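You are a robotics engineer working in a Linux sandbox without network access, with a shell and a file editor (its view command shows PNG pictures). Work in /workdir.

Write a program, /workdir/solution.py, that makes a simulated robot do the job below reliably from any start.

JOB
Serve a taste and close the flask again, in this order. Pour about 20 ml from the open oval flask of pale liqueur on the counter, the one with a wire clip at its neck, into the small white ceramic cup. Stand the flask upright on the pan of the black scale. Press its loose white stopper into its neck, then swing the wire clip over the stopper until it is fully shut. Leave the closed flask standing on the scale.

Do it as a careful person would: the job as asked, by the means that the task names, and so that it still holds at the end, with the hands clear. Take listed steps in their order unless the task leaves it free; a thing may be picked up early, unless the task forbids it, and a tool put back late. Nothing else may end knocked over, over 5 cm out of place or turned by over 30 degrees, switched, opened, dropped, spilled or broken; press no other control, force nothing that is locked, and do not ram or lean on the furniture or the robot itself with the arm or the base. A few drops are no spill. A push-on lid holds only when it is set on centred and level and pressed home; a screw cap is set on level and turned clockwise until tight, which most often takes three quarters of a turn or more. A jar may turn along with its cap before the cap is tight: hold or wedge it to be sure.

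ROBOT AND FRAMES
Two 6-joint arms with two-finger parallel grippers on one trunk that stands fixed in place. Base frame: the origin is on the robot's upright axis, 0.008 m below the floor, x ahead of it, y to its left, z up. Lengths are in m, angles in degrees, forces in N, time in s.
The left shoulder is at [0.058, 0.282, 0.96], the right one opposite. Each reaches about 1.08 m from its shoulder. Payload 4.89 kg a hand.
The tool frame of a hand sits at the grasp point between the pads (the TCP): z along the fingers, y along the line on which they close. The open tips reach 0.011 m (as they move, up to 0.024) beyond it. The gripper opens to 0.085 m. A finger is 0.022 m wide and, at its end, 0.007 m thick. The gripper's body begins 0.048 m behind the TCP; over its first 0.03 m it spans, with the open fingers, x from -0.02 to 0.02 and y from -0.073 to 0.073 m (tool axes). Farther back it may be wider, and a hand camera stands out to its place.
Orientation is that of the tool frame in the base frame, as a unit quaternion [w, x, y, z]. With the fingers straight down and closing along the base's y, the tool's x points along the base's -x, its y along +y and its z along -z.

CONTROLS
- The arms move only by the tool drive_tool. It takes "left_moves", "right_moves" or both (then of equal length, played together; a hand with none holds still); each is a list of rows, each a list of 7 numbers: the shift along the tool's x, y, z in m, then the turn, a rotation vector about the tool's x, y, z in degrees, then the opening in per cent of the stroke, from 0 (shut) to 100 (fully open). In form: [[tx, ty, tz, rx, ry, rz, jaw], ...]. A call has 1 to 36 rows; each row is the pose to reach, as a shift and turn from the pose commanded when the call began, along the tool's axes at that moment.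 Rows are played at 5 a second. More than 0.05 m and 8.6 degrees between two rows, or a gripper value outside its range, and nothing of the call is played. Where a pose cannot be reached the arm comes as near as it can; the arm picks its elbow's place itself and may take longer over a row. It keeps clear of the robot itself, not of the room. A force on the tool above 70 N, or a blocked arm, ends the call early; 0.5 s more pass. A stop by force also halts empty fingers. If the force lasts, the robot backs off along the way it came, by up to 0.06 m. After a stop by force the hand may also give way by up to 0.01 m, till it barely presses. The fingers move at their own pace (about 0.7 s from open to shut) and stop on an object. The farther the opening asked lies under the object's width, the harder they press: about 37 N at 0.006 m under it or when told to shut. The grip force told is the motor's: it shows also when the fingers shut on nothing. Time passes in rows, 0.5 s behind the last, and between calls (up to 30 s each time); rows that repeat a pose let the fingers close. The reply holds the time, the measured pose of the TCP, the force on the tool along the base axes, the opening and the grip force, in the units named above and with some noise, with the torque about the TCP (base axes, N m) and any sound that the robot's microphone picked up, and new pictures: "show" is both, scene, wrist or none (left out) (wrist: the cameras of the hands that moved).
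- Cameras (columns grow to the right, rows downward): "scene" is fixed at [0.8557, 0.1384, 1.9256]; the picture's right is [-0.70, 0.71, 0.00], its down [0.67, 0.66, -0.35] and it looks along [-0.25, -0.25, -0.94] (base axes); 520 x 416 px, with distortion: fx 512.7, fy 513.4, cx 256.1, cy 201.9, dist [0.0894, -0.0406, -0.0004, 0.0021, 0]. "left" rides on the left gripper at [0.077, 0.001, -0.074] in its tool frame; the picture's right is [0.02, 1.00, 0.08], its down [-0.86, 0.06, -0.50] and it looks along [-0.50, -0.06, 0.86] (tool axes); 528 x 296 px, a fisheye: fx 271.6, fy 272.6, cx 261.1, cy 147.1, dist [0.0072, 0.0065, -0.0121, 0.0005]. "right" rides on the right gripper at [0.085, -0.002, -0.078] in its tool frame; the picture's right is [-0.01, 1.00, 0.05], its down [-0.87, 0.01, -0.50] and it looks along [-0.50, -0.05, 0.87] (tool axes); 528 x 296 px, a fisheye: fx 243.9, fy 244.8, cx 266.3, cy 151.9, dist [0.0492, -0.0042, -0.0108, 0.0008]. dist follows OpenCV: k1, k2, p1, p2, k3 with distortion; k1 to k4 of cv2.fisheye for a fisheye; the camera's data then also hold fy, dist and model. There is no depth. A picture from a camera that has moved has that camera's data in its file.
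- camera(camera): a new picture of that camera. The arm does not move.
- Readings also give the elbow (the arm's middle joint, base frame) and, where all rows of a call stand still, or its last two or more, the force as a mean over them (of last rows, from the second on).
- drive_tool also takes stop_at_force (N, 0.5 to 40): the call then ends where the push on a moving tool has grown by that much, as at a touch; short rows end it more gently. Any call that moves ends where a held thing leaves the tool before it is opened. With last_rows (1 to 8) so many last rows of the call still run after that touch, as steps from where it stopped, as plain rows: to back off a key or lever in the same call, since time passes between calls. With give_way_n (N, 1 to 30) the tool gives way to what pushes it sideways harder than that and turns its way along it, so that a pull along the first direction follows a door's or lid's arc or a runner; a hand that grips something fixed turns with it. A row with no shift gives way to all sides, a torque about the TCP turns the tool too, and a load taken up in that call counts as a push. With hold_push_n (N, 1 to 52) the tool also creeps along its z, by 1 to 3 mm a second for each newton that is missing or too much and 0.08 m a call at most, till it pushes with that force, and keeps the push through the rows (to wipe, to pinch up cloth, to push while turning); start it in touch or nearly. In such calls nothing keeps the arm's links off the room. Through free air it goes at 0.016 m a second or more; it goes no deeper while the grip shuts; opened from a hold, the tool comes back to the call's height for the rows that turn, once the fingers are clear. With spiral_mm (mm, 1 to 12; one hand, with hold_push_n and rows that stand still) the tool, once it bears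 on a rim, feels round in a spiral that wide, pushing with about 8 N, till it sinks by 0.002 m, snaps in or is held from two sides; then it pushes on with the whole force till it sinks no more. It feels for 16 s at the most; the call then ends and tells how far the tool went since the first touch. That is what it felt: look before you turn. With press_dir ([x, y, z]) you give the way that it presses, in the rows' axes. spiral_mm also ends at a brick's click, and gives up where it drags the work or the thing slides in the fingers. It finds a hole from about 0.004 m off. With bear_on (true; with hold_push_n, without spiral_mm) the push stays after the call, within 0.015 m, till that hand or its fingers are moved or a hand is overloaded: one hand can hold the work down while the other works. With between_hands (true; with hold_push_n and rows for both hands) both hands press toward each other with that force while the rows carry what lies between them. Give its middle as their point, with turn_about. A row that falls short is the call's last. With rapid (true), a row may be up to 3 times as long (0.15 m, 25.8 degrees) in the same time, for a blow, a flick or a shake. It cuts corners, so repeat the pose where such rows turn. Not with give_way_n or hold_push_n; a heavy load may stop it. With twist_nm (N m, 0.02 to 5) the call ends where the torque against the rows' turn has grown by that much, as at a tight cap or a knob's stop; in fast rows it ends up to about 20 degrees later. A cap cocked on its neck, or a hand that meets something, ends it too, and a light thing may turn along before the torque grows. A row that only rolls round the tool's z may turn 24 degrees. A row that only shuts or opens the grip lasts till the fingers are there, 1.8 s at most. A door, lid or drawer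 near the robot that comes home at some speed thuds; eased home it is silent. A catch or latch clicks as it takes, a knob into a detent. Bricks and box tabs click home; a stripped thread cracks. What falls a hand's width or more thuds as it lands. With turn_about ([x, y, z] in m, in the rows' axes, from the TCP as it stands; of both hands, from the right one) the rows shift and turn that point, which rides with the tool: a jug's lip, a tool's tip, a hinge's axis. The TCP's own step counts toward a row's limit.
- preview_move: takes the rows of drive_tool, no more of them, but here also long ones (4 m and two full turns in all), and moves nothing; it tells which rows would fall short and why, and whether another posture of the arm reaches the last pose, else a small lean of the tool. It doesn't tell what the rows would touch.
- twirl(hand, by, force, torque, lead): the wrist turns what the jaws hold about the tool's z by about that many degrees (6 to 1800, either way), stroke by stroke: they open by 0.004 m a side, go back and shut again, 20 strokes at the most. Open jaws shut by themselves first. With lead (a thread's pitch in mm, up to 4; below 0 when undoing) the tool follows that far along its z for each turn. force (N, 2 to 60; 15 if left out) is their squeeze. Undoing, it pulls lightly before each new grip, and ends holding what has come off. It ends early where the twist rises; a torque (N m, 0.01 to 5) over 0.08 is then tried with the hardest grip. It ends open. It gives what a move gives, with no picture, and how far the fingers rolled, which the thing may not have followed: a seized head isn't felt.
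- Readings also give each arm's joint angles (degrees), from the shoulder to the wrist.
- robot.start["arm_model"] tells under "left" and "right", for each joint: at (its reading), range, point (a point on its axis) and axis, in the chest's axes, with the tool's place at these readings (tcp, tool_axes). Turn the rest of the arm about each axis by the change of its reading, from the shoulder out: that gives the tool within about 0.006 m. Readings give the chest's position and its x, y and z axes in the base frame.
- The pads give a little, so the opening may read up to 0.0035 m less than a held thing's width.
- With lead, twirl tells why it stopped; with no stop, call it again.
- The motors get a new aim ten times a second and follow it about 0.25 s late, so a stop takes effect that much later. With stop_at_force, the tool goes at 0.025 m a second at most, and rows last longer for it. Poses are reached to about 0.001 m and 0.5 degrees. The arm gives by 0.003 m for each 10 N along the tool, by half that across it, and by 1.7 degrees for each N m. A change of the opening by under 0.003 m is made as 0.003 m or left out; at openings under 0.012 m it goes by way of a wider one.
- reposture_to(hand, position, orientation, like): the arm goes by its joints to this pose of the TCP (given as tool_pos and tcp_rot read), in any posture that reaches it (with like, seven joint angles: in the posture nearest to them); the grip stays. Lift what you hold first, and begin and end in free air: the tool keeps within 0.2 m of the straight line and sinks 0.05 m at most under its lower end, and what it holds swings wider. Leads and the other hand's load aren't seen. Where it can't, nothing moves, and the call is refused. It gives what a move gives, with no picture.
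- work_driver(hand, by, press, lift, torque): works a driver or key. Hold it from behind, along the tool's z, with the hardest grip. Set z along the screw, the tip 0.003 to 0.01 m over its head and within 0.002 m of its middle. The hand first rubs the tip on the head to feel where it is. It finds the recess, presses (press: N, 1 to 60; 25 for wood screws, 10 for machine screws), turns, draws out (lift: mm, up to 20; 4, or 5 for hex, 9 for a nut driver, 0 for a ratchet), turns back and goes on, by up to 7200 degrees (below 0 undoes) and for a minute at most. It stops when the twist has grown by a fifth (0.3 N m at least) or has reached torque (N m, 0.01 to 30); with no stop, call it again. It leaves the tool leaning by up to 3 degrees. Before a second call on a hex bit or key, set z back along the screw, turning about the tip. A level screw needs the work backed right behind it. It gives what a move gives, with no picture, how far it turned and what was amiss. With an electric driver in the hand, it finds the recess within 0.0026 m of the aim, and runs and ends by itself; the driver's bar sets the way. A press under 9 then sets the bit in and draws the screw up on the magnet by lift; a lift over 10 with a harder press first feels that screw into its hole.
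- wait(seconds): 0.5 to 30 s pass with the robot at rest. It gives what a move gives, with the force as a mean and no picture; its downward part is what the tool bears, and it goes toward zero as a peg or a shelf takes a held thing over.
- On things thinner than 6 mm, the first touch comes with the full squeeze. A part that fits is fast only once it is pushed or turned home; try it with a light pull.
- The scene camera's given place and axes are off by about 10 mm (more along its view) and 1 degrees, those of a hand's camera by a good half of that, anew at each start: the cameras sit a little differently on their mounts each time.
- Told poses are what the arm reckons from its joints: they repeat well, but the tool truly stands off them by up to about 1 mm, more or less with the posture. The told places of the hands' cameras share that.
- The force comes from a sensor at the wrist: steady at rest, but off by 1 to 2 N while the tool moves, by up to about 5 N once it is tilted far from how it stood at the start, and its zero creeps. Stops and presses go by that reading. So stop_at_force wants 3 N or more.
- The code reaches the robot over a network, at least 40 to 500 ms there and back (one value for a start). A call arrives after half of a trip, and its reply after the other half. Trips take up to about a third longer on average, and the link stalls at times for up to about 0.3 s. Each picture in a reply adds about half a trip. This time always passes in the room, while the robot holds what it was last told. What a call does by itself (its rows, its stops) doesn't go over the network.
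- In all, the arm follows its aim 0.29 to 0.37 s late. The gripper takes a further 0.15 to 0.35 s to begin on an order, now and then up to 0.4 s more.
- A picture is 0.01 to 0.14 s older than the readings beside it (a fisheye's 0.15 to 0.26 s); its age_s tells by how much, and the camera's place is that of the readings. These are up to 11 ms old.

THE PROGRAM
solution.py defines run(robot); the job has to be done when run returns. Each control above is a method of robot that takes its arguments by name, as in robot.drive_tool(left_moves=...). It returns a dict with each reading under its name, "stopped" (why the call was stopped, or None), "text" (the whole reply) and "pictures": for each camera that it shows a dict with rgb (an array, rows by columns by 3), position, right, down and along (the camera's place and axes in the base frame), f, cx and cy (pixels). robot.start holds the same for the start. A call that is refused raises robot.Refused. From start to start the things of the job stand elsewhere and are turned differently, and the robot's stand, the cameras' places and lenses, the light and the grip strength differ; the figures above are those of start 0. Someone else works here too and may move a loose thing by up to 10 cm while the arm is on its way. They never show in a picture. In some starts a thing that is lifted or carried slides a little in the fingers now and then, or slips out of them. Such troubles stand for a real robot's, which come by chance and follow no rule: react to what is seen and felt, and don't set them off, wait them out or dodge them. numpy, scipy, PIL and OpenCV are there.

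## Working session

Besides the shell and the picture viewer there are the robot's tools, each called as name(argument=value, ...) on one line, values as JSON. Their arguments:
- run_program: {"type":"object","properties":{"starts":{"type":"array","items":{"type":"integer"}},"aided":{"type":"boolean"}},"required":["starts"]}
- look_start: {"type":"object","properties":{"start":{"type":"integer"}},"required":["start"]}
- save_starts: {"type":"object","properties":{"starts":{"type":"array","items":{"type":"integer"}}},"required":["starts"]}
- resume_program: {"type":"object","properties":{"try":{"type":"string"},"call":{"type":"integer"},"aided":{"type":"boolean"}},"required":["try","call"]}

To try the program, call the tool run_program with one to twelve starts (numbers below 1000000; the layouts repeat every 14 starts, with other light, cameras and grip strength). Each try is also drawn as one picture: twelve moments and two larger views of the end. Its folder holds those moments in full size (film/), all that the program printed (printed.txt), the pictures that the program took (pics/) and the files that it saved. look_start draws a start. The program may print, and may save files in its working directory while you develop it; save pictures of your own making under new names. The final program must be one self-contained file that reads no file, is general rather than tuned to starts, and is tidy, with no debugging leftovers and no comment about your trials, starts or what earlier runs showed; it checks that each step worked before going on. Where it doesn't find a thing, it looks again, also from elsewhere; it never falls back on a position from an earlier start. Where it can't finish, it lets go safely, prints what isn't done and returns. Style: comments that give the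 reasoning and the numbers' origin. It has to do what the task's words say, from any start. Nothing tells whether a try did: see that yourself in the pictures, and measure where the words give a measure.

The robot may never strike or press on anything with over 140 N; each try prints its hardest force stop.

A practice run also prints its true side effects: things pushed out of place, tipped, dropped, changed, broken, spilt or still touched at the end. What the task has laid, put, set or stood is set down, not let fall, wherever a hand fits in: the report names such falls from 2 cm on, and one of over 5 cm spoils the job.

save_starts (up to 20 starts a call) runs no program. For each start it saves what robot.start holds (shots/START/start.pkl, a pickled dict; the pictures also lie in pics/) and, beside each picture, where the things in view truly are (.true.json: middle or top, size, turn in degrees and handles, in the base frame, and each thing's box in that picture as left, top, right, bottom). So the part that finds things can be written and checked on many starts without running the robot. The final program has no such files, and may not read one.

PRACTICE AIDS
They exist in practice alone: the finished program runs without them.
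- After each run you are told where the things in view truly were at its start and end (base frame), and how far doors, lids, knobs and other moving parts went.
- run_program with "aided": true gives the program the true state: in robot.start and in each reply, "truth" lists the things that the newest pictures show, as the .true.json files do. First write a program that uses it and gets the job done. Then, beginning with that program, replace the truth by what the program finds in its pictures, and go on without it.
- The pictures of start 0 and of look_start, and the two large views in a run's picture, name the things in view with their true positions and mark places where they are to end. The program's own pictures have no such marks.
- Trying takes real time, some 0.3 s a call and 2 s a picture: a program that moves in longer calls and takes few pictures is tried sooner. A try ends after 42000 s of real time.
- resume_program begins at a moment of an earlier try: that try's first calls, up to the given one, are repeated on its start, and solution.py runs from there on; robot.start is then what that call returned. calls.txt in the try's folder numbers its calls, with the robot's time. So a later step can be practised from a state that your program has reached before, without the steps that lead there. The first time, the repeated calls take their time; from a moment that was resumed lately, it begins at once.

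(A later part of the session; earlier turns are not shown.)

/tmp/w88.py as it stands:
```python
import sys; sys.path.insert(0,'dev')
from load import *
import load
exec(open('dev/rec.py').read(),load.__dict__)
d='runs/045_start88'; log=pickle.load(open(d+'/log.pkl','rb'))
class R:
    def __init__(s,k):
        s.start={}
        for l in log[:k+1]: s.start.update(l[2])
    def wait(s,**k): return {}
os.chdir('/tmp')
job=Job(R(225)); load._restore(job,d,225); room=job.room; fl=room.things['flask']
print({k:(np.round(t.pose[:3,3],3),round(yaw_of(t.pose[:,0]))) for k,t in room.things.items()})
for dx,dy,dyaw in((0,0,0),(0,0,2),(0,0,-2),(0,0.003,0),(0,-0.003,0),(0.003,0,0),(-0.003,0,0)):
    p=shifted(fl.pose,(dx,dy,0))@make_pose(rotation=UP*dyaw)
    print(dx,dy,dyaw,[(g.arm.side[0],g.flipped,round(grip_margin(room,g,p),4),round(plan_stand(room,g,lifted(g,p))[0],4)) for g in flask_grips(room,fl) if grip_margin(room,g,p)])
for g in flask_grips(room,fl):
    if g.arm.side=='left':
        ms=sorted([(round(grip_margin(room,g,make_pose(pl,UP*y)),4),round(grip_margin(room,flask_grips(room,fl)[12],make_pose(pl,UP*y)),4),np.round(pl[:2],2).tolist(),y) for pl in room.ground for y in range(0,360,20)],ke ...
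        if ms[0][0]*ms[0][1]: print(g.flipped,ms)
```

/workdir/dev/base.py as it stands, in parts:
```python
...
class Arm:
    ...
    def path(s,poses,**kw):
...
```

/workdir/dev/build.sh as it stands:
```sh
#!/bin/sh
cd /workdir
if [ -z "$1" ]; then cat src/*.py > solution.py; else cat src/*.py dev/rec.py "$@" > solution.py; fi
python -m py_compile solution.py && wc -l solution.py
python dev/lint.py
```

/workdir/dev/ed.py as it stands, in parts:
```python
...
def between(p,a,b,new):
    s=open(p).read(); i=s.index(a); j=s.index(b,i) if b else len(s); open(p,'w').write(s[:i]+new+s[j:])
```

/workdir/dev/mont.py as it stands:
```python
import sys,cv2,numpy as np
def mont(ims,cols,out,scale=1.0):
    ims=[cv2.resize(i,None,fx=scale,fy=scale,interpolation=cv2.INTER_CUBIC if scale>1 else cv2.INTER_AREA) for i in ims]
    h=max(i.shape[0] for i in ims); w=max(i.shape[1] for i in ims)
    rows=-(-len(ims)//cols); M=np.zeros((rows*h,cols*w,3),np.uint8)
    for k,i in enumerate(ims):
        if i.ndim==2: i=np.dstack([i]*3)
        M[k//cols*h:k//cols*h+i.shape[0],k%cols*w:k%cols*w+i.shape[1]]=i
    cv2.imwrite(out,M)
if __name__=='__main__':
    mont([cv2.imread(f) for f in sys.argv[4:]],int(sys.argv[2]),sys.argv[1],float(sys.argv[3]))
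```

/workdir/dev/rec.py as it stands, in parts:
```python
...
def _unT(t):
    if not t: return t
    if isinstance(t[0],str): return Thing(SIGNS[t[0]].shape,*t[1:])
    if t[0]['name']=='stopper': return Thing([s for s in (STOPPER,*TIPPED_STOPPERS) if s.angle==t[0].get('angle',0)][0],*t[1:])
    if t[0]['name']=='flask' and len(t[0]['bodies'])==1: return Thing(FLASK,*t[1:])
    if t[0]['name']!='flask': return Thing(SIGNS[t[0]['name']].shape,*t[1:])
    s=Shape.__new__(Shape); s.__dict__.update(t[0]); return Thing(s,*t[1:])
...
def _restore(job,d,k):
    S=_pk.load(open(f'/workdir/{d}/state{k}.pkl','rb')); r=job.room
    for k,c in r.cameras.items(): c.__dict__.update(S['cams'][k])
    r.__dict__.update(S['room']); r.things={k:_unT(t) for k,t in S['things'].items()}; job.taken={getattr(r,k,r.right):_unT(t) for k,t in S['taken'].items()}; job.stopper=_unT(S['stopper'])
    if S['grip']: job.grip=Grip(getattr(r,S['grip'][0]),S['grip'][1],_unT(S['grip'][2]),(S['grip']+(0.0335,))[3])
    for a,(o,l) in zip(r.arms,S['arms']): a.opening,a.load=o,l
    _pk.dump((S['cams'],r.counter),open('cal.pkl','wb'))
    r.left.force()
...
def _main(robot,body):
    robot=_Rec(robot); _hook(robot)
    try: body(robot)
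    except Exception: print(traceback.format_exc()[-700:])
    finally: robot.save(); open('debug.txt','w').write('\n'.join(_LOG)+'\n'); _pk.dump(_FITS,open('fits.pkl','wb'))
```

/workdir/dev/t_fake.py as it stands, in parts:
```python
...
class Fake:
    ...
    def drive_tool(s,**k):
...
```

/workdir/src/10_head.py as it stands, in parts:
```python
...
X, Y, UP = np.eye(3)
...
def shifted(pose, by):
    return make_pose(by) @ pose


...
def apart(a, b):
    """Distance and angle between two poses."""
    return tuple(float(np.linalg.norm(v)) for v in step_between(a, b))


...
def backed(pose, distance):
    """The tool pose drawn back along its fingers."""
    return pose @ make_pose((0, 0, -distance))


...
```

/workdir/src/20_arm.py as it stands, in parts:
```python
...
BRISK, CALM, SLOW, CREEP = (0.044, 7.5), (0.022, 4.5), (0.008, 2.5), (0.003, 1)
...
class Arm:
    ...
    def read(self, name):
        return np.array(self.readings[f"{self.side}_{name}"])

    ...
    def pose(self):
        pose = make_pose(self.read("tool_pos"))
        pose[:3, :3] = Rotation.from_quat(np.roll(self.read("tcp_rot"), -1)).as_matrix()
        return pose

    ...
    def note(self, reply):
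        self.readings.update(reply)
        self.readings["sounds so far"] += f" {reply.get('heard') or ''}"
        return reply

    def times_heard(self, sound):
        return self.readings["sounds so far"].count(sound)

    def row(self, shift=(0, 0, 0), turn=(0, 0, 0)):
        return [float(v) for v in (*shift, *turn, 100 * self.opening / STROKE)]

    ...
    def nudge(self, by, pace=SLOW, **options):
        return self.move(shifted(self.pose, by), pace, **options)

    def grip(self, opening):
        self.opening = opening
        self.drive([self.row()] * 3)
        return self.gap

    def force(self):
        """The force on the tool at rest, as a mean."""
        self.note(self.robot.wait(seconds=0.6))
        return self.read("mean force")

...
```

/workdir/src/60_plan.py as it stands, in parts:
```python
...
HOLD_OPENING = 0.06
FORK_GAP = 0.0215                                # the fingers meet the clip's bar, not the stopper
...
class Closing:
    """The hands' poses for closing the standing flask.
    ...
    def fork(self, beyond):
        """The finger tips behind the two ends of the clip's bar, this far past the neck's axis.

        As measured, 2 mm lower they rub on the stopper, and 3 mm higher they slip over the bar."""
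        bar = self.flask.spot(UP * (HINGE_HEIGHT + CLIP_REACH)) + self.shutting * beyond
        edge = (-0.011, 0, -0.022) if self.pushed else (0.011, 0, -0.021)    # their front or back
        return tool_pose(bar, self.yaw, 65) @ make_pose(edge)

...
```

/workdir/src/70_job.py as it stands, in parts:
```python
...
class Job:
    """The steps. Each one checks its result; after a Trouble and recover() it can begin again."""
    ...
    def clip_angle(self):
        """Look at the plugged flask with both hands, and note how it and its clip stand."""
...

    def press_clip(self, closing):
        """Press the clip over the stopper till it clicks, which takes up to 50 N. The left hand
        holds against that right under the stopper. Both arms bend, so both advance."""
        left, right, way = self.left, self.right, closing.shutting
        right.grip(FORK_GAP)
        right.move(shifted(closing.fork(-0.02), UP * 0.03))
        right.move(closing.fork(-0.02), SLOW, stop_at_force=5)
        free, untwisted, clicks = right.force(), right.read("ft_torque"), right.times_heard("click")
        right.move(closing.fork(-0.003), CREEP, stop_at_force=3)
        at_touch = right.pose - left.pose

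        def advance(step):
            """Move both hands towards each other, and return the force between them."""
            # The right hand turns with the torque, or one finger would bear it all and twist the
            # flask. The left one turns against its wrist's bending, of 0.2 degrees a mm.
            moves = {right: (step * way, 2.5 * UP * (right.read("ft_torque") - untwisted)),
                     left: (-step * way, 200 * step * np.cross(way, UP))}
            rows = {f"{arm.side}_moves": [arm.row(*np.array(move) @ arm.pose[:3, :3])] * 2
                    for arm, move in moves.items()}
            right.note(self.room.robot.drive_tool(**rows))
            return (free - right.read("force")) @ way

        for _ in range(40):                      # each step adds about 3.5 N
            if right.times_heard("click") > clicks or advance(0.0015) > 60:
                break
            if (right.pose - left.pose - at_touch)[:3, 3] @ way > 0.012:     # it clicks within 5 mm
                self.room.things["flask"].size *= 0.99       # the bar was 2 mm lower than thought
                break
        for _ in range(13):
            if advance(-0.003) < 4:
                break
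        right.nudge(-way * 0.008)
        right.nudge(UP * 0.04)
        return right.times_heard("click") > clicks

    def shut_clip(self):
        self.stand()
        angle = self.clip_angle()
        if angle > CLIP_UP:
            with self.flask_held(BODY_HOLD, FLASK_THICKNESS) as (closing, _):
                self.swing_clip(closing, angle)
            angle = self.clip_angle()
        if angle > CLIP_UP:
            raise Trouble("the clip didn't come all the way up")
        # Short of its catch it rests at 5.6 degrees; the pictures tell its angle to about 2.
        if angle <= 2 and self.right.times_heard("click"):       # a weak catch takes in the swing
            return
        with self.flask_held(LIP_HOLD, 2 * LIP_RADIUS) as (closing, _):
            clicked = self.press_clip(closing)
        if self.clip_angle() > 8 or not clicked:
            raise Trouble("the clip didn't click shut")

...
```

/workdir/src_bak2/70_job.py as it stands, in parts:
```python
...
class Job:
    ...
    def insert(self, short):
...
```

```bash
cd /workdir; export OMP_NUM_THREADS=1; cat dev/t_press2.py; python dev/t_press2.py -v runs/045_start91 | head -70; sed -n '/STEP shut_clip/,$p' runs/045_start91/debug.txt | head -30
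```

```text
import sys; sys.path.insert(0,'dev')
from load import *
full=sys.argv[1]=='-v'
for d in sys.argv[1+full:]:
    log=pickle.load(open(d+'/log.pkl','rb')); rd={}; T={}; G=[]
    for k,(n,kw,r,st) in enumerate(log):
        rd.update(r); T.update({t['name']:t for t in r.get('truth') or []})
        if 'press_clip' in st:
            if n=='wait': free=np.array(rd['right_mean force']); y0=T[FL]['yaw']; tq0=np.array(rd['right_ft_torque']); G.append([])
            if n=='wait' or 'advance' in st:
                R,L=Arm(None,'right',rd),Arm(None,'left',rd); fl=T[FL]; P=make_pose(T[ST]['centre'],UP*y0); Q=np.linalg.inv(P)@R.pose; QL=np.linalg.inv(P)@L.pose; F=(np.array(rd['right_force'])-free)@P[:3,:3]
                G[-1].append((np.linalg.norm(F),'%d %s R%s yawR %.1f gap %.1f | L yaw %.1f gap %.1f | F%s tq%s fl yaw %d tilt %d clip %s%s'%(k,'push' if Q[1,2]>0 else 'pull',np.round(Q[:3,3]*1000,1),(yaw_of(Q[:,1])+90)%180-90,R.gap*1000,(yaw_of(QL[:,2])+90)%180-90,L.gap*1000,np.round(F).astype(int),np.round((np.array(rd['right_ft_torque'])-tq0)@P[:3,:3],2),(fl['yaw']-y0+180)%360-180,fl['tilt'],T[CL].get('now'),'*' if 'click' in (r.get('heard') or '') else '')))
    for g in G:
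        if full: print('\n'.join(s for _,s in g[::2]))
        else: print(d[-11:],g[0][1].split('|')[0],'=>',max(g)[1].split('|',1)[1],'click' if any('*' in s for _,s in g) else 'NO')
418 pull R[ -0.3 -19.7  35.2] yawR 1.5 gap 21.6 | L yaw 1.9 gap 22.9 | F[0 0 0] tq[0. 0. 0.] fl yaw 0 tilt 0 clip 5.6
421 pull R[ 0.6 -6.2 34.1] yawR 0.9 gap 21.6 | L yaw 1.5 gap 22.9 | F[ 0 -8  0] tq[-0.04 -0.05 -0.07] fl yaw 0 tilt 0 clip 5.3
423 pull R[ 0.6 -6.4 34.2] yawR 0.2 gap 21.6 | L yaw 1.3 gap 22.9 | F[  0 -14   0] tq[-0.14  0.03 -0.15] fl yaw 0 tilt 0 clip 5.0
425 pull R[ 0.8 -5.4 34.3] yawR -0.2 gap 21.6 | L yaw 0.8 gap 22.9 | F[ -1 -20   0] tq[-0.35  0.03 -0.09] fl yaw 0 tilt 1 clip 4.7
427 pull R[ 0.8 -5.2 34.6] yawR -0.5 gap 21.6 | L yaw 0.5 gap 22.9 | F[ -3 -26   0] tq[-0.52 -0.   -0.05] fl yaw -1 tilt 1 clip 4.4
429 pull R[ 0.7 -4.6 34.6] yawR -0.4 gap 21.6 | L yaw 0.2 gap 22.9 | F[ -4 -33   0] tq[-0.6  -0.03  0.01] fl yaw 0 tilt 1 clip 4.2
431 pull R[ 1.  -3.8 34.8] yawR -0.4 gap 21.6 | L yaw -0.1 gap 23.2 | F[ -4 -39   0] tq[-0.75  0.    0.02] fl yaw 0 tilt 1 clip 3.9
433 pull R[ 0.7 -3.3 34.2] yawR -0.1 gap 21.6 | L yaw -0.7 gap 23.9 | F[ -3 -45   0] tq[-0.79  0.06  0.01] fl yaw 0 tilt 3 clip 3.6
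435 pull R[ 1.  -1.7 35.4] yawR 0.6 gap 21.6 | L yaw -0.9 gap 28.1 | F[ -1 -47  -1] tq[-0.86  0.09  0.04] fl yaw 1 tilt 11 clip 3.6
437 pull R[ 1.  -0.3 34.5] yawR 0.6 gap 21.6 | L yaw -1.0 gap 30.4 | F[ -2 -49  -1] tq[-1.05 -0.    0.12] fl yaw 1 tilt 15 clip 3.5
439 pull R[ 1.  -1.4 34.6] yawR 1.6 gap 21.6 | L yaw -0.2 gap 30.4 | F[ -1 -37   1] tq[-0.71 -0.02  0.09] fl yaw 2 tilt 16 clip 4.0
441 pull R[ 0.6 -2.8 34.8] yawR 2.2 gap 21.6 | L yaw 0.4 gap 27.2 | F[ -1 -26   0] tq[-0.63 -0.03  0.08] fl yaw 2 tilt 10 clip 4.4
443 pull R[ 0.8 -4.1 34.6] yawR 2.3 gap 21.6 | L yaw 0.8 gap 23.6 | F[ -2 -18   2] tq[-0.31  0.07  0.  ] fl yaw 2 tilt 3 clip 4.8
445 pull R[ 1.3 -5.3 34.7] yawR 2.2 gap 21.6 | L yaw 1.2 gap 22.9 | F[ 0 -5  0] tq[-0.11  0.01  0.07] fl yaw 3 tilt 2 clip 5.4
477 pull R[  0.6 -20.   32.6] yawR 1.7 gap 21.6 | L yaw 2.5 gap 22.9 | F[0 0 0] tq[0. 0. 0.] fl yaw 0 tilt 1 clip 5.6
480 pull R[ 1.  -7.3 33.3] yawR 1.2 gap 21.6 | L yaw 2.3 gap 22.9 | F[ 0 -8 -1] tq[-0.1  -0.12 -0.06] fl yaw 0 tilt 1 clip 5.3
482 pull R[ 1.  -6.2 33.3] yawR 0.8 gap 21.6 | L yaw 2.1 gap 22.9 | F[  0 -13   2] tq[-0.28 -0.15 -0.08] fl yaw 0 tilt 0 clip 5.1
484 pull R[ 1.3 -6.2 33.6] yawR 0.2 gap 21.6 | L yaw 1.9 gap 22.9 | F[  0 -19   1] tq[-0.33  0.05 -0.09] fl yaw 0 tilt 1 clip 4.8
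486 pull R[ 0.9 -5.9 33.8] yawR -0.0 gap 21.6 | L yaw 1.2 gap 22.9 | F[ -1 -25   2] tq[-0.46 -0.17 -0.02] fl yaw 0 tilt 1 clip 4.5
488 pull R[ 1.5 -4.8 33.7] yawR -0.3 gap 21.6 | L yaw 1.0 gap 22.9 | F[ -2 -30   1] tq[-0.66  0.02 -0.02] fl yaw 0 tilt 1 clip 4.3
490 pull R[ 1.1 -4.3 33.8] yawR -0.2 gap 21.6 | L yaw 0.6 gap 23.2 | F[ -2 -37   1] tq[-0.79 -0.02 -0.03] fl yaw 0 tilt 1 clip 4.1
492 pull R[ 0.8 -4.5 32.9] yawR -0.1 gap 21.6 | L yaw 0.1 gap 23.6 | F[ -1 -43   2] tq[-0.86  0.03 -0.03] fl yaw 0 tilt 1 clip 3.9
494 pull R[ 1.1 -4.1 33.6] yawR 0.1 gap 21.6 | L yaw -0.3 gap 25.2 | F[ -1 -47   1] tq[-0.98 -0.08  0.09] fl yaw 0 tilt 5 clip 3.8
496 pull R[ 1.  -1.  34.5] yawR 0.1 gap 22.0 | L yaw -0.4 gap 30.1 | F[  0 -48   0] tq[-1.04  0.04  0.02] fl yaw 0 tilt 14 clip 3.6
498 pull R[ 1.1 -1.7 35.1] yawR 0.8 gap 22.0 | L yaw 0.5 gap 30.1 | F[  0 -35   1] tq[-0.73 -0.02  0.04] fl yaw 1 tilt 15 clip 4.0
500 pull R[ 1.1 -2.7 34.7] yawR 0.6 gap 22.0 | L yaw 0.8 gap 26.8 | F[  0 -26   2] tq[-0.45 -0.    0.06] fl yaw 1 tilt 10 clip 4.5
502 pull R[ 0.7 -4.4 34.3] yawR 0.8 gap 22.0 | L yaw 1.4 gap 24.5 | F[  1 -14   4] tq[-0.38 -0.01  0.01] fl yaw 1 tilt 5 clip 5.0
504 pull R[ 1.  -6.5 33.9] yawR 1.1 gap 21.6 | L yaw 2.3 gap 22.9 | F[ 1 -5  3] tq[-0.01  0.    0.06] fl yaw 1 tilt 2 clip 5.4
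536 pull R[  1.3 -21.3  31. ] yawR 3.0 gap 21.6 | L yaw 5.3 gap 22.9 | F[0 0 0] tq[0. 0. 0.] fl yaw 0 tilt 0 clip 5.6
539 pull R[-0.  -8.5 31.1] yawR 3.4 gap 21.6 | L yaw 5.0 gap 22.9 | F[ 0 -7  0] tq[-0.31 -0.13 -0.08] fl yaw 0 tilt 0 clip 5.3
541 pull R[ 0.3 -7.6 31.2] yawR 2.7 gap 21.6 | L yaw 5.0 gap 22.9 | F[  0 -13   2] tq[-0.32 -0.12 -0.16] fl yaw 0 tilt 0 clip 5.1
543 pull R[-0.1 -7.2 31.1] yawR 1.6 gap 21.6 | L yaw 4.4 gap 22.9 | F[  1 -18   2] tq[-0.38 -0.07 -0.26] fl yaw 0 tilt 1 clip 4.8
545 pull R[ 0.3 -7.1 31.1] yawR 1.0 gap 21.6 | L yaw 4.4 gap 22.9 | F[  1 -23   2] tq[-0.62 -0.06 -0.18] fl yaw 0 tilt 1 clip 4.5
547 pull R[ 0.  -6.9 31.5] yawR 0.4 gap 21.6 | L yaw 3.7 gap 22.9 | F[  1 -30   1] tq[-0.76 -0.14 -0.08] fl yaw 0 tilt 1 clip 4.2
549 pull R[ 0.5 -6.4 31.6] yawR -0.1 gap 21.6 | L yaw 3.3 gap 23.2 | F[  0 -35   2] tq[-0.9  -0.12 -0.02] fl yaw 0 tilt 1 clip 4.0
551 pull R[ 0.5 -5.  30.8] yawR -0.1 gap 21.6 | L yaw 2.9 gap 23.9 | F[  1 -41   1] tq[-1.03 -0.12 -0.06] fl yaw 0 tilt 3 clip 3.7
553 pull R[ 0.4 -3.7 31.5] yawR 0.1 gap 21.6 | L yaw 2.9 gap 26.8 | F[  1 -43   2] tq[-1.05 -0.11 -0.05] fl yaw 0 tilt 9 clip 3.7
555 pull R[-0.4 -2.5 31.8] yawR -0.4 gap 21.6 | L yaw 2.8 gap 30.4 | F[  3 -46   2] tq[-1.01 -0.07 -0.09] fl yaw 0 tilt 16 clip 3.6
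557 pull R[ 0.5 -2.8 31.4] yawR -0.6 gap 21.6 | L yaw 3.2 gap 30.4 | F[  3 -32   2] tq[-0.82 -0.1   0.04] fl yaw 0 tilt 16 clip 4.1
559 pull R[-0.3 -3.8 32.2] yawR -1.0 gap 21.6 | L yaw 3.8 gap 28.1 | F[  2 -23   1] tq[-0.71  0.05 -0.09] fl yaw -1 tilt 12 clip 4.5
561 pull R[-0.3 -6.  31.6] yawR -1.1 gap 21.6 | L yaw 4.5 gap 24.8 | F[  1 -13   3] tq[-0.43  0.04 -0.05] fl yaw -1 tilt 7 clip 5.0
563 pull R[ 0.4 -7.5 31.3] yawR -1.6 gap 21.6 | L yaw 4.8 gap 22.9 | F[ 0 -3  4] tq[-0.28 -0.05 -0.01] fl yaw -2 tilt 3 clip 5.4
594 pull R[  1.6 -20.8  29.5] yawR 3.4 gap 21.6 | L yaw 4.1 gap 22.9 | F[0 0 0] tq[0. 0. 0.] fl yaw 0 tilt 0 clip 5.6
597 pull R[ 0.5 -9.2 29.1] yawR 3.3 gap 21.6 | L yaw 3.8 gap 22.9 | F[ 1 -6  0] tq[-0.12  0.   -0.1 ] fl yaw -1 tilt 0 clip 5.4
599 pull R[ 0.6 -9.  29.2] yawR 2.6 gap 21.6 | L yaw 3.6 gap 22.9 | F[  1 -14   0] tq[-0.17  0.04 -0.21] fl yaw -1 tilt 0 clip 5.0
601 pull R[ 0.4 -8.2 29.3] yawR 1.1 gap 21.6 | L yaw 3.3 gap 22.9 | F[  0 -18   2] tq[-0.37 -0.06 -0.23] fl yaw 0 tilt 1 clip 4.8
603 pull R[ 0.3 -7.6 29.5] yawR 0.4 gap 21.6 | L yaw 3.0 gap 23.2 | F[  0 -25   2] tq[-0.47 -0.04 -0.18] fl yaw 0 tilt 1 clip 4.5
605 pull R[ 0.6 -7.6 29.5] yawR -0.4 gap 21.6 | L yaw 2.4 gap 23.2 | F[  0 -31   1] tq[-0.55 -0.01 -0.11] fl yaw -1 tilt 1 clip 4.3
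607 pull R[ 0.4 -7.3 28.8] yawR -0.7 gap 21.6 | L yaw 2.1 gap 23.6 | F[  0 -35  -1] tq[-0.73 -0.   -0.06] fl yaw -1 tilt 2 clip 4.0
609 pull R[ 0.9 -6.  29.2] yawR -1.2 gap 21.6 | L yaw 1.8 gap 24.5 | F[  0 -41   1] tq[-0.82  0.07  0.01] fl yaw -1 tilt 4 clip 3.8
611 pull R[ 0.1 -4.7 30.2] yawR -1.1 gap 21.6 | L yaw 1.7 gap 28.1 | F[  1 -43   0] tq[-0.81 -0.08 -0.04] fl yaw -1 tilt 11 clip 3.9
613 pull R[ 0.6 -3.6 29.9] yawR -1.4 gap 22.0 | L yaw 1.7 gap 29.5 | F[  0 -38   1] tq[-0.75 -0.11  0.15] fl yaw -1 tilt 14 clip 4.0
615 pull R[ 0.3 -5.  30. ] yawR -0.9 gap 22.0 | L yaw 2.5 gap 29.2 | F[  0 -24   1] tq[-0.53  0.03  0.  ] fl yaw -1 tilt 14 clip 4.5
617 pull R[ 0.4 -6.5 29.6] yawR -1.1 gap 22.0 | L yaw 3.0 gap 25.2 | F[  0 -18   1] tq[-0.35  0.12 -0.06] fl yaw -1 tilt 6 clip 4.8
619 pull R[ 0.1 -7.4 29.4] yawR -1.5 gap 21.6 | L yaw 3.3 gap 23.2 | F[ 0 -7  1] tq[-0.16  0.12 -0.03] fl yaw -1 tilt 2 clip 5.3
651 pull R[  1.3 -19.6  27. ] yawR 1.9 gap 21.6 | L yaw 2.3 gap 23.2 | F[0 0 0] tq[0. 0. 0.] fl yaw 0 tilt 0 clip 5.6
654 pull R[ 1.2 -9.9 27.2] yawR 1.4 gap 21.6 | L yaw 2.1 gap 23.2 | F[ 0 -7  1] tq[-0.12  0.03 -0.12] fl yaw 0 tilt 1 clip 5.3
656 pull R[ 0.6 -9.2 27.3] yawR 0.7 gap 21.6 | L yaw 2.0 gap 23.2 | F[ -1 -13   1] tq[-0.14 -0.05 -0.12] fl yaw 0 tilt 1 clip 5.1
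658 pull R[ 1.7 -8.8 27.5] yawR 0.2 gap 21.6 | L yaw 1.4 gap 23.2 | F[ -1 -19   2] tq[-0.31  0.11 -0.13] fl yaw 0 tilt 1 clip 4.8
660 pull R[ 1.1 -8.9 27.4] yawR -0.1 gap 21.6 | L yaw 1.2 gap 23.2 | F[ -1 -25   2] tq[-0.47  0.06 -0.06] fl yaw -1 tilt 1 clip 4.6
662 pull R[ 0.8 -8.3 26.6] yawR -0.3 gap 21.6 | L yaw 0.7 gap 23.6 | F[ -1 -31   2] tq[-0.49  0.1  -0.06] fl yaw -1 tilt 2 clip 4.4
664 pull R[ 0.8 -7.7 26.8] yawR -0.2 gap 21.6 | L yaw 0.1 gap 23.9 | F[  0 -38   2] tq[-0.57  0.11 -0.03] fl yaw -1 tilt 3 clip 4.2
666 pull R[ 1.1 -6.5 27.8] yawR -0.1 gap 21.6 | L yaw 0.1 gap 26.5 | F[ -1 -39   1] tq[-0.65  0.05  0.03] fl yaw 0 tilt 8 clip 4.2
668 pull R[-0.2 -3.6 30.6] yawR -0.6 gap 21.6 | L yaw 0.8 gap 32.8 | F[ -1 -26   1] tq[-0.56  0.11 -0.02] fl yaw 0 tilt 19 clip 4.4
670 pull R[ 0.5 -4.7 30.8] yawR -0.5 gap 21.6 | L yaw 1.2 gap 29.2 | F[ -2 -19   4] tq[-0.32  0.02  0.06] fl yaw 0 tilt 14 clip 4.8
672 pull R[ 0.2 -6.  30.5] yawR -0.5 gap 21.6 | L yaw 1.9 gap 26.8 | F[-2 -9  4] tq[-0.22  0.09  0.02] fl yaw 0 tilt 10 clip 5.2
674 pull R[ 1.7 -8.5 28.2] yawR -0.2 gap 21.6 | L yaw 2.2 gap 23.2 | F[-1 -3  3] tq[-0.03 -0.07 -0.01] fl yaw -1 tilt 3 clip 5.5
706 pull R[  0.2 -19.9  25.7] yawR -2.2 gap 21.6 | L yaw -3.1 gap 23.2 | F[0 0 0] tq[0. 0. 0.] fl yaw 0 tilt 1 clip 5.6
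709 pull R[  0.6 -10.   25.6] yawR -1.0 gap 21.6 | L yaw -3.8 gap 23.2 | F[-1 -8  0] tq[-0.06 -0.13  0.05] fl yaw -1 tilt 1 clip 5.3
711 pull R[  1.2 -10.1  25.8] yawR -0.8 gap 21.6 | L yaw -3.9 gap 23.2 | F[ -2 -13   0] tq[-0.13 -0.13  0.  ] fl yaw -1 tilt 1 clip 5.0
365 STEP shut_clip
365 STEP stand
368 clip 85 85.0 sup 0.32 err [-0.7 -0.1 -1. ] tilt 0.0/0 yaw -0.2
371 confirm flask sup 0.36 moved 0.0 0.1 err [-0.8 -0.1 -1. ] tilt 0.0/0 yaw -0.1
375 flask_held flask sup 0.42 moved 0.9 0.0 err [-0.9 -0.  -1. ] tilt 0.0/0 yaw -0.1
405 clip 7 5.6 sup 0.36 err [-0.9 -0.7 -1. ] tilt 0.0/0 yaw 2.1
410 confirm flask sup 0.34 moved 0.3 0.5 err [-0.6 -0.9 -1. ] tilt 0.0/0 yaw 1.6
414 flask_held flask sup 0.25 moved 1.4 0.2 err [-1.2 -1.1 -1. ] tilt 0.0/0 yaw 1.4
455 clip 5 5.6 sup 0.31 err [-1.1 -1.2 -1.9] tilt 0.0/0 yaw 0.4
455 shut_clip RAISED Trouble("the clip didn't click shut")
455 STEP recover
461 STEP shut_clip
461 STEP stand
465 clip 7 5.6 sup 0.35 err [-0.8 -1.1 -1.9] tilt 0.0/0 yaw 2.3
469 confirm flask sup 0.31 moved 0.2 0.8 err [-0.9 -1.3 -1.9] tilt 0.0/0 yaw 1.5
473 flask_held flask sup 0.23 moved 1.3 1.1 err [-0.5 -1.4 -1.9] tilt 0.0/1 yaw 1.5
514 clip 6 5.6 sup 0.30 err [-0.2 -0.7 -2.8] tilt 0.0/0 yaw 5.0
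514 shut_clip RAISED Trouble("the clip didn't click shut")
514 STEP recover
520 STEP shut_clip
520 STEP stand
524 clip 6 5.6 sup 0.31 err [ 0.2 -0.3 -2.8] tilt 0.0/0 yaw 6.0
528 confirm flask sup 0.29 moved 0.1 0.8 err [ 0.1 -0.3 -2.8] tilt 0.0/0 yaw 5.2
532 flask_held flask sup 0.30 moved 0.2 2.1 err [ 0.1 -0.1 -2.8] tilt 0.0/0 yaw 3.1
572 clip 5 5.6 sup 0.25 err [-0.2  0.1 -3.7] tilt 0.0/0 yaw 5.3
572 shut_clip RAISED Trouble("the clip didn't click shut")
572 STEP recover
578 STEP shut_clip
578 STEP stand
582 clip 6 5.6 sup 0.28 err [-0.6 -0.6 -3.7] tilt 0.0/0 yaw 3.3
```

```bash
cd /workdir; cp -r src src_bak6; cat dev/ed.py; python - <<'E'
import sys; sys.path.insert(0,'dev')
p='src/70_job.py'; s=open(p).read()
a=s.index("    def press_clip(self, closing):"); b=s.index("    def shut_clip(self):")
s=s[:a]+'''    def press_clip(self, closing):
        """Press the clip over the stopper till it clicks, which takes up to 50 N. The left hand
        holds against that right under the stopper. Both arms bend, so both advance."""
        left, right, way = self.left, self.right, closing.shutting
        right.grip(FORK_GAP)
        right.move(shifted(closing.fork(-0.02), UP * 0.03))
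        right.move(closing.fork(-0.02), SLOW, stop_at_force=5)
        free, untwisted, unloaded = right.force(), right.read("ft_torque"), left.read("force")
        clicks = right.times_heard("click")
        right.move(closing.fork(-0.003), CREEP, stop_at_force=3)
        at_touch = right.pose - left.pose

        def push():
            return (free - right.read("force")) @ way

        def advance(step):
            # The right hand turns with the torque, or one finger would bear it all and twist the
            # flask. The left one turns against its wrist's bending, of 0.2 degrees a mm. It also
            # bears down on the pan, or the foot would skid and the neck lever its fingers apart.
            down = 0.0001 * (0.35 * push() - (left.read("force") - unloaded) @ UP)
            moves = {right: (step * way, 2.5 * UP * (right.read("ft_torque") - untwisted)),
                     left: (-step * way - down * UP, 200 * step * np.cross(way, UP))}
            rows = {f"{arm.side}_moves": [arm.row(*np.array(move) @ arm.pose[:3, :3])] * 2
                    for arm, move in moves.items()}
            right.note(self.room.robot.drive_tool(**rows))

        for _ in range(40):
            if right.times_heard("click") > clicks or push() > 60:
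                break
            advance(0.0015)                      # that adds about 3.5 N
            if (right.pose - left.pose - at_touch)[:3, 3] @ way > 0.012:     # it clicks within 5 mm
                if push() < 15:                  # the tips went over the bar: aim 2 mm lower
                    self.room.things["flask"].size *= 0.99
                break
        for _ in range(13):
            advance(-0.003)
            if push() < 4:
                break
        right.nudge(-way * 0.008)
        right.nudge(UP * 0.04)
        return right.times_heard("click") > clicks

'''+s[b:]
open(p,'w').write(s)
E
cat > dev/x_press.py <<'E'
def _body(robot):
    D,S,K=eval(open('/tmp/cfg').read())[:3]
    job=Job(robot); _restore(job,D,S); room=job.room; left,right=room.arms
    F=[f for f in _pk.load(open(f'/workdir/{D}/fits.pkl','rb')) if f[0]=='flask_held' and K in f[1]][0]
    left.opening=0.0; right.opening=right.gap
    fl=_unT(F[4]); room.things['flask']=fl; n0=len(robot.log)
    ok=job.press_clip(Closing(room,fl))
    z0=None; T={}
    for nm,kw,r,st in robot.log[n0:]:
        T.update({t['name']:t for t in r.get('truth') or []})
        if nm=='wait': z0=np.array(r['left_force']); f0=np.array(r['right_mean force']); h0=r['left_tool_pos'][2]
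        if 'advance' in st: print('%.0f dn%.0f z%.1f g%.1f t%s c%s%s'%(np.linalg.norm((r['right_force']-f0)[:2]),(r['left_force']-z0)[2],(r['left_tool_pos'][2]-h0)*1e3,r['left_finger_gap']*1e3,T[_FL]['tilt'],T['wire clip']['now'],'*'*bool(r.get('heard'))),end=' | ')
    print(ok)
    left.grip(left.gap + 0.005); left.grip(HOLD_OPENING); left.move(backed(left.pose, 0.08))
    print(job.clip_angle())
def run(robot): _main(robot,_body)
E
echo "('runs/045_start91',365,414)" > /tmp/cfg; dev/build.sh dev/x_press.py
```

```text
def rep(p,old,new,n=1):
    s=open(p).read(); assert s.count(old)>=1,(p,old[:60]); assert n==0 or s.count(old)==n,(p,old[:60],s.count(old)); open(p,'w').write(s.replace(old,new))
def between(p,a,b,new):
    s=open(p).read(); i=s.index(a); j=s.index(b,i) if b else len(s); open(p,'w').write(s[:i]+new+s[j:])
1945 solution.py
0 long lines
```

resume_program(try="045_start91", call=414, aided=true)

```text
start 91: the program ran to its end; ended at 1109 s after 38 calls; force stops 0; side effects: none; picture: runs/046_start91/film.png
truly, at the start (base frame, m): large clip top flask middle [0.67, 0.141, 0.947], turned -82.0 degrees; ceramic tasting cup middle [0.683, 0.26, 0.885], turned 57.0 degrees; kitchen scale pan top [0.874, -0.194, 0.874], turned -74.0 degrees; wire clip middle [0.644, 0.138, 1.014], turned to 85.0 degrees (shut 0.0, open 85.0)
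truly, at the end (base frame, m): large clip top flask middle [0.871, -0.191, 0.965], turned 148.0 degrees; ceramic tasting cup middle [0.683, 0.26, 0.885], turned 57.0 degrees; kitchen scale pan top [0.874, -0.194, 0.874], turned -74.0 degrees; wire clip middle [0.871, -0.191, 1.055], turned to 0.0 degrees (shut 0.0, open 85.0); bottle stopper middle [0.871, -0.191, 1.058], turned -159.0 degrees; kitchen scale middle [0.856, -0.199, 0.865], turned -74.0 degrees; kitchen scale tare button middle [0.789, -0.276, 0.875], slid to -0.0 (shut 0.0, open 0.002); certificate card middle [0.986, 0.074, 0.856], its own corners [[0.94, 0.132, 0.856], [0.956, 0.006, 0.856], [1.032, 0.016, 0.856], [1.016, 0.142, 0.856]], 100% lying open; funnel middle [0.967, -0.438, 0.918], turned -17.0 degrees; screw cap middle [0.95, -0.552, 1.015], turned -126.0 degrees; ink pad middle [1.155, -0.032, 0.864], turned -103.0 degrees; empty refill bottle middle [0.95, -0.552, 0.938], turned -126.0 degrees; certificate card middle [0.958, 0.213, 0.856], its own corners [[0.923, 0.278, 0.856], [0.917, 0.151, 0.856], [0.993, 0.148, 0.856], [0.999, 0.274, 0.856]], 100% lying open; screw cap middle [0.985, -0.617, 1.015], turned -87.0 degrees; measuring jug middle [1.186, -0.414, 0.928], turned 134.0 degrees
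truly, parts that move: wire clip turns from 0 (shut) to 85 (open) degrees: 85 at the start, -0 to 85 on the way, 0 at the end; top base unit drawer slides from 0 (shut) to 475 (open) mm: 0 at the start, 0 to 0 on the way, 0 at the end; kitchen scale tare button slides from 0 (shut) to 2 (open) mm: -0 at the start, -0 to -0 on the way, -0 at the end; second base unit drawer slides from 0 (shut) to 475 (open) mm: 0 at the start, 0 to 0 on the way, 0 at the end; second top base unit drawer slides from 0 (shut) to 475 (open) mm: 0 at the start, 0 to 0 on the way, 0 at the end; second second base unit drawer slides from 0 (shut) to 475 (open) mm: 0 at the start, 0 to 0 on the way, 0 at the end
4 dn1 z0.2 g22.9 t1 c5.5 | 7 dn0 z0.2 g22.9 t1 c5.3 | 11 dn-0 z0.2 g22.9 t1 c5.2 | 15 dn1 z0.1 g22.9 t1 c5.0 | 18 dn1 z0.0 g22.9 t1 c4.9 | 20 dn2 z0.0 g22.9 t1 c4.7 | 24 dn3 z-0.1 g22.9 t1 c4.6 | 27 dn3 z-0.1 g22.9 t1 c4.4 | 30 dn5 z-0.2 g22.9 t1 c4.3 | 33 dn7 z-0.1 g22.9 t1 c4.2 | 35 dn7 z-0.1 g22.9 t1 c4.0 | 39 dn8 z-0.1 g23.2 t1 c3.9 | 41 dn8 z-0.1 g23.2 t1 c3.8 | 43 dn10 z-0.3 g23.6 t2 c3.6 | 48 dn9 z-0.4 g23.6 t2 c3.5 | 47 dn10 z-0.5 g23.9 t2 c-0.0* | 40 dn12 z-0.5 g23.9 t2 c-0.0 | 34 dn12 z-0.3 g23.6 t2 c-0.0 | 26 dn12 z-0.4 g23.2 t2 c-0.0 | 21 dn12 z-0.2 g23.2 t1 c-0.0 | 15 dn11 z-0.3 g22.9 t1 c-0.0 | 8 dn9 z-0.5 g22.9 t1 c-0.0 | 3 dn9 z-0.6 g22.9 t1 c-0.0 | True
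0
```

```bash
cd /workdir; python - <<'E'
import sys; sys.path.insert(0,'dev')
from ed import *
between('src/70_job.py',"        free, untwisted, unloaded =","        right.nudge(-way * 0.008)",'''        free, untwisted, clicks = right.force(), right.read("ft_torque"), right.times_heard("click")
        right.move(closing.fork(-0.003), CREEP, stop_at_force=3)
        at_touch = right.pose - left.pose

        def advance(step):
            """Move both hands towards each other, and return the force between them."""
            # The right hand turns with the torque, or one finger would bear it all and twist the
            # flask. The left one turns against its wrist's bending, of 0.2 degrees a mm. It also
            # bears down on the pan, or the foot would skid and the neck lever its fingers apart.
            moves = {right: (step * way, 2.5 * UP * (right.read("ft_torque") - untwisted)),
                     left: (-step * (way + 0.35 * UP), 200 * step * np.cross(way, UP))}
            rows = {f"{arm.side}_moves": [arm.row(*np.array(move) @ arm.pose[:3, :3])] * 2
                    for arm, move in moves.items()}
            right.note(self.room.robot.drive_tool(**rows))
            return (free - right.read("force")) @ way

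        for _ in range(40):
            push = advance(0.0015)               # each step adds about 3.5 N
            if right.times_heard("click") > clicks or push > 60:
                break
            if (right.pose - left.pose - at_touch)[:3, 3] @ way > 0.012:     # it clicks within 5 mm
                if push < 15:                    # the tips went over the bar: aim 2 mm lower
                    self.room.things["flask"].size *= 0.99
                break
        for _ in range(13):
            if advance(-0.003) < 4:
                break
''')
E
dev/build.sh dev/x_press.py
```

```text
1941 solution.py
0 long lines
```

resume_program(try="045_start91", call=414, aided=true)

```text
start 91: the program ran to its end; ended at 1109 s after 38 calls; force stops 0; side effects: none; picture: runs/047_start91/film.png
truly, at the start (base frame, m): large clip top flask middle [0.67, 0.141, 0.947], turned -82.0 degrees; ceramic tasting cup middle [0.683, 0.26, 0.885], turned 57.0 degrees; kitchen scale pan top [0.874, -0.194, 0.874], turned -74.0 degrees; wire clip middle [0.644, 0.138, 1.014], turned to 85.0 degrees (shut 0.0, open 85.0)
truly, at the end (base frame, m): large clip top flask middle [0.871, -0.192, 0.965], turned 149.0 degrees; ceramic tasting cup middle [0.683, 0.26, 0.885], turned 57.0 degrees; kitchen scale pan top [0.874, -0.194, 0.874], turned -74.0 degrees; wire clip middle [0.871, -0.192, 1.055], turned to 0.0 degrees (shut 0.0, open 85.0); bottle stopper middle [0.871, -0.192, 1.058], turned -159.0 degrees; kitchen scale middle [0.856, -0.199, 0.865], turned -74.0 degrees; kitchen scale tare button middle [0.789, -0.276, 0.875], slid to -0.0 (shut 0.0, open 0.002); certificate card middle [0.986, 0.074, 0.856], its own corners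 [[0.94, 0.132, 0.856], [0.956, 0.006, 0.856], [1.032, 0.016, 0.856], [1.016, 0.142, 0.856]], 100% lying open; funnel middle [0.967, -0.438, 0.918], turned -17.0 degrees; screw cap middle [0.95, -0.552, 1.015], turned -126.0 degrees; ink pad middle [1.155, -0.032, 0.864], turned -103.0 degrees; empty refill bottle middle [0.95, -0.552, 0.938], turned -126.0 degrees; certificate card middle [0.958, 0.213, 0.856], its own corners [[0.923, 0.278, 0.856], [0.917, 0.151, 0.856], [0.993, 0.148, 0.856], [0.999, 0.274, 0.856]], 100% lying open; screw cap middle [0.985, -0.617, 1.015], turned -87.0 degrees; measuring jug middle [1.186, -0.414, 0.928], turned 134.0 degrees
truly, parts that move: wire clip turns from 0 (shut) to 85 (open) degrees: 85 at the start, -0 to 85 on the way, 0 at the end; kitchen scale tare button slides from 0 (shut) to 2 (open) mm: -0 at the start, -0 to -0 on the way, -0 at the end
3 dn-1 z0.1 g22.9 t1 c5.5 | 8 dn1 z0.1 g22.9 t1 c5.3 | 11 dn2 z0.0 g22.9 t1 c5.1 | 15 dn2 z-0.1 g22.9 t1 c5.0 | 16 dn2 z-0.1 g22.9 t1 c4.9 | 20 dn4 z0.0 g22.9 t1 c4.7 | 24 dn6 z-0.1 g22.9 t1 c4.6 | 27 dn6 z-0.1 g22.9 t1 c4.4 | 29 dn8 z-0.1 g22.9 t1 c4.3 | 32 dn8 z-0.1 g22.9 t1 c4.2 | 35 dn9 z-0.2 g23.2 t2 c4.0 | 38 dn10 z-0.2 g23.2 t2 c3.9 | 41 dn11 z-0.4 g23.6 t2 c3.8 | 44 dn11 z-0.5 g23.6 t2 c3.6 | 48 dn12 z-0.4 g23.9 t2 c3.5 | 48 dn12 z-0.6 g23.9 t2 c-0.0* | 41 dn11 z-0.4 g23.6 t2 c-0.0 | 35 dn9 z-0.3 g23.6 t1 c-0.0 | 28 dn9 z-0.2 g23.2 t1 c-0.0 | 21 dn6 z-0.2 g22.9 t1 c-0.0 | 14 dn4 z-0.2 g22.9 t1 c-0.0 | 8 dn2 z-0.1 g22.9 t0 c-0.0 | 2 dn1 z0.1 g22.9 t0 c-0.0 | True
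1
```

```bash
cd /workdir; export OMP_NUM_THREADS=1; time python /tmp/w88.py; grep -n "STEP\|RAISED" runs/045_start88/debug.txt | head -20; cat dev/load.py
```

```text
{'cup': (array([0.734, 0.16 , 0.849]), 0), 'stopper': (array([ 0.744, -0.025,  0.849]), 0), 'scale': (array([ 0.808, -0.222,  0.849]), 164), 'flask': (array([ 0.82 , -0.023,  0.849]), 99)}
0 0 0 [('r', False, 0.022, 0.0), ('r', False, 0.0081, 0.0)]
0 0 2 [('l', True, 0.0086, np.float64(0.014)), ('r', False, 0.0234, 0.0), ('r', False, np.float64(0.0074), 0.0)]
0 0 -2 [('r', False, 0.021, 0.0), ('r', False, 0.0062, 0.0)]
0 0.003 0 [('r', False, 0.0219, 0.0), ('r', False, 0.0079, 0.0)]
0 -0.003 0 [('r', False, 0.0222, 0.0), ('r', False, np.float64(0.0079), 0.0)]
0.003 0 0 [('r', False, 0.022, 0.0), ('r', False, 0.0082, 0.0)]
-0.003 0 0 [('l', True, 0.0051, np.float64(0.014)), ('r', False, 0.022, 0.0), ('r', False, 0.0081, 0.0)]
True [(0.03, 0.03, [0.84, 0.04], 0), (0.03, 0.03, [0.76, 0.04], 0), (0.03, 0.03, [0.78, -0.08], 0), (0.03, 0.03, [0.82, 0.0], 0)]
True [(0.03, 0.03, [0.84, 0.04], 0), (0.03, 0.03, [0.84, -0.08], 0), (0.03, 0.03, [0.76, 0.04], 0), (0.03, 0.03, [0.78, -0.08], 0)]
True [(np.float64(0.0292), 0.03, [0.76, 0.04], 0), (np.float64(0.0292), 0.03, [0.78, -0.08], 0), (np.float64(0.0292), 0.03, [0.82, 0.04], 0), (0.0289, 0.03, [0.84, 0.04], 0)]
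False [(0.0203, 0.0069, [0.76, -0.02], 80), (0.0055, 0.0246, [0.76, 0.04], 80), (0.0133, 0.008, [0.78, 0.08], 80), (0.0, 0.03, [0.84, 0.04], 0)]
False [(0.006, 0.0069, [0.76, -0.02], 80), (0.0, 0.03, [0.84, 0.04], 0), (0.0, 0.03, [0.84, 0.04], 20), (0.0, 0.03, [0.84, 0.04], 40)]
5:25 STEP pour
8:32 pour RAISED Trouble('the flask is not where it was')
9:32 STEP recover
11:46 STEP pour
16:68 pour RAISED Trouble('the cup is not where it was')
17:68 STEP recover
19:85 STEP pour
22:90 STEP fill_cup
59:147 STEP stand
75:225 stand RAISED Trouble("the flask can't be gripped as needed")
76:225 STEP recover
77:225 STEP stand
96:318 stand RAISED Trouble("the flask can't be gripped as needed")
97:318 STEP recover
98:318 STEP stand
117:411 stand RAISED Trouble("the flask can't be gripped as needed")
118:411 STEP recover
119:411 STEP stand
138:504 stand RAISED Trouble("the flask can't be gripped as needed")
139:504 STEP recover
import glob,sys,pickle,json
sys.path.insert(0,'/workdir/dev')
from mont import mont
for _f in sorted(glob.glob('/workdir/src/*.py')): exec(compile(open(_f).read(),_f,'exec'),globals())
np.set_printoptions(precision=4,suppress=True,linewidth=170)
import os,time
def run_dir(n,prefix=('016','017')):
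    return [d for p in prefix for d in glob.glob(f'/workdir/runs/{p}_start{n}')][0]
def new_cams(): return dict(left=Camera((0.006,0.6)),right=Camera((0.006,0.6)),scene=Camera((0.011,1.0)))
def load_log(d,cal=True):
    log=pickle.load(open(d+'/log.pkl','rb')); rd={}; truth={}; views=[]
    cams=new_cams(); h=None
    if cal:
        c,h=pickle.load(open(d+'/cal.pkl','rb'))
        for k in cams: cams[k].__dict__.update(c[k])
    arms=[Arm(None,s,rd) for s in('left','right')]
    for k,(name,kw,r,st) in enumerate(log):
        rd.update(r)
        for th in r.get('truth') or []: truth[th['name']]=th
        if name=='camera':
            c=kw['camera']; v=View(cams[c],r['pictures'][c],np.vstack([a.spheres() for a in arms])); v.truth=dict(truth); v.rd=dict(rd); v.st=st; v.k=k; v.name=c; views.append(v)
    sp=level_grid(USUAL_HEIGHT,0.02,(0.55,1.0),(-0.5,0.5))
    for c in cams.values():
        vs=[v for v in views[:11] if v.camera is c]
        if vs and not c.wood_green: c.wood_green=np.median(np.concatenate([v.at(v.green,sp)[v.at(v.clear,sp)==1] for v in vs]))
    return views,cams,h,truth,log
def u8(v): return np.ascontiguousarray(np.clip(v.rgb if hasattr(v,'rgb') else v,0,255).astype(np.uint8)[...,::-1])
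FL,CU,ST,CL,PA='large clip top flask','ceramic tasting cup','bottle stopper','wire clip','kitchen scale pan'
def crop(v,centre,half,size=220,marks=(),img=None,aspect=1.0):
    """upright pinhole crop round a 3-D centre"""
    c=np.array(centre,float); a=unit(c-v.place); r=unit(np.cross(a,UP)); dn=np.cross(a,r); W=int(size*aspect)
    g=(np.indices((size,W)).transpose(1,2,0)-[(size-1)/2,(W-1)/2])*2*half/size
    im=u8(v.at(v.rgb if img is None else img,c+g[...,:1]*dn+g[...,1:]*r)); D=np.linalg.norm(c-v.place)
    for pts,col in marks:
        q=np.reshape(pts,(-1,3))-v.place; q=q*(D/(q@a))[:,None]
        for x,y in zip(q@r*size/2/half+(W-1)/2,q@dn*size/2/half+(size-1)/2):
            if 0<=round(x)<W and 0<=round(y)<size: im[round(y),round(x)]=col
    return im
def load_old(d,n):
    cams=new_cams(); c,h=pickle.load(open(run_dir(n)+'/cal.pkl','rb')); views=[]
    for k in cams: cams[k].__dict__.update(c[k])
    for s in pickle.load(open(d+'/shots.pkl','rb')):
        arms=[Arm(None,a,s['read']) for a in('left','right')]
        v=View(cams[s['cam']],s['pic'],np.vstack([a.spheres() for a in arms])); v.truth=s['truth']; v.rd=s['read']; v.name=s['cam']; v.tag=s['tag']; views.append(v)
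    return views,h
def true_pose(v,name):
    t=v.truth[name]; return make_pose((*t['centre'][:2],t['foot_top_z'][0]),(0,0,t['yaw']))
real	0m15.582s
user	0m15.350s
sys	0m0.212s
```

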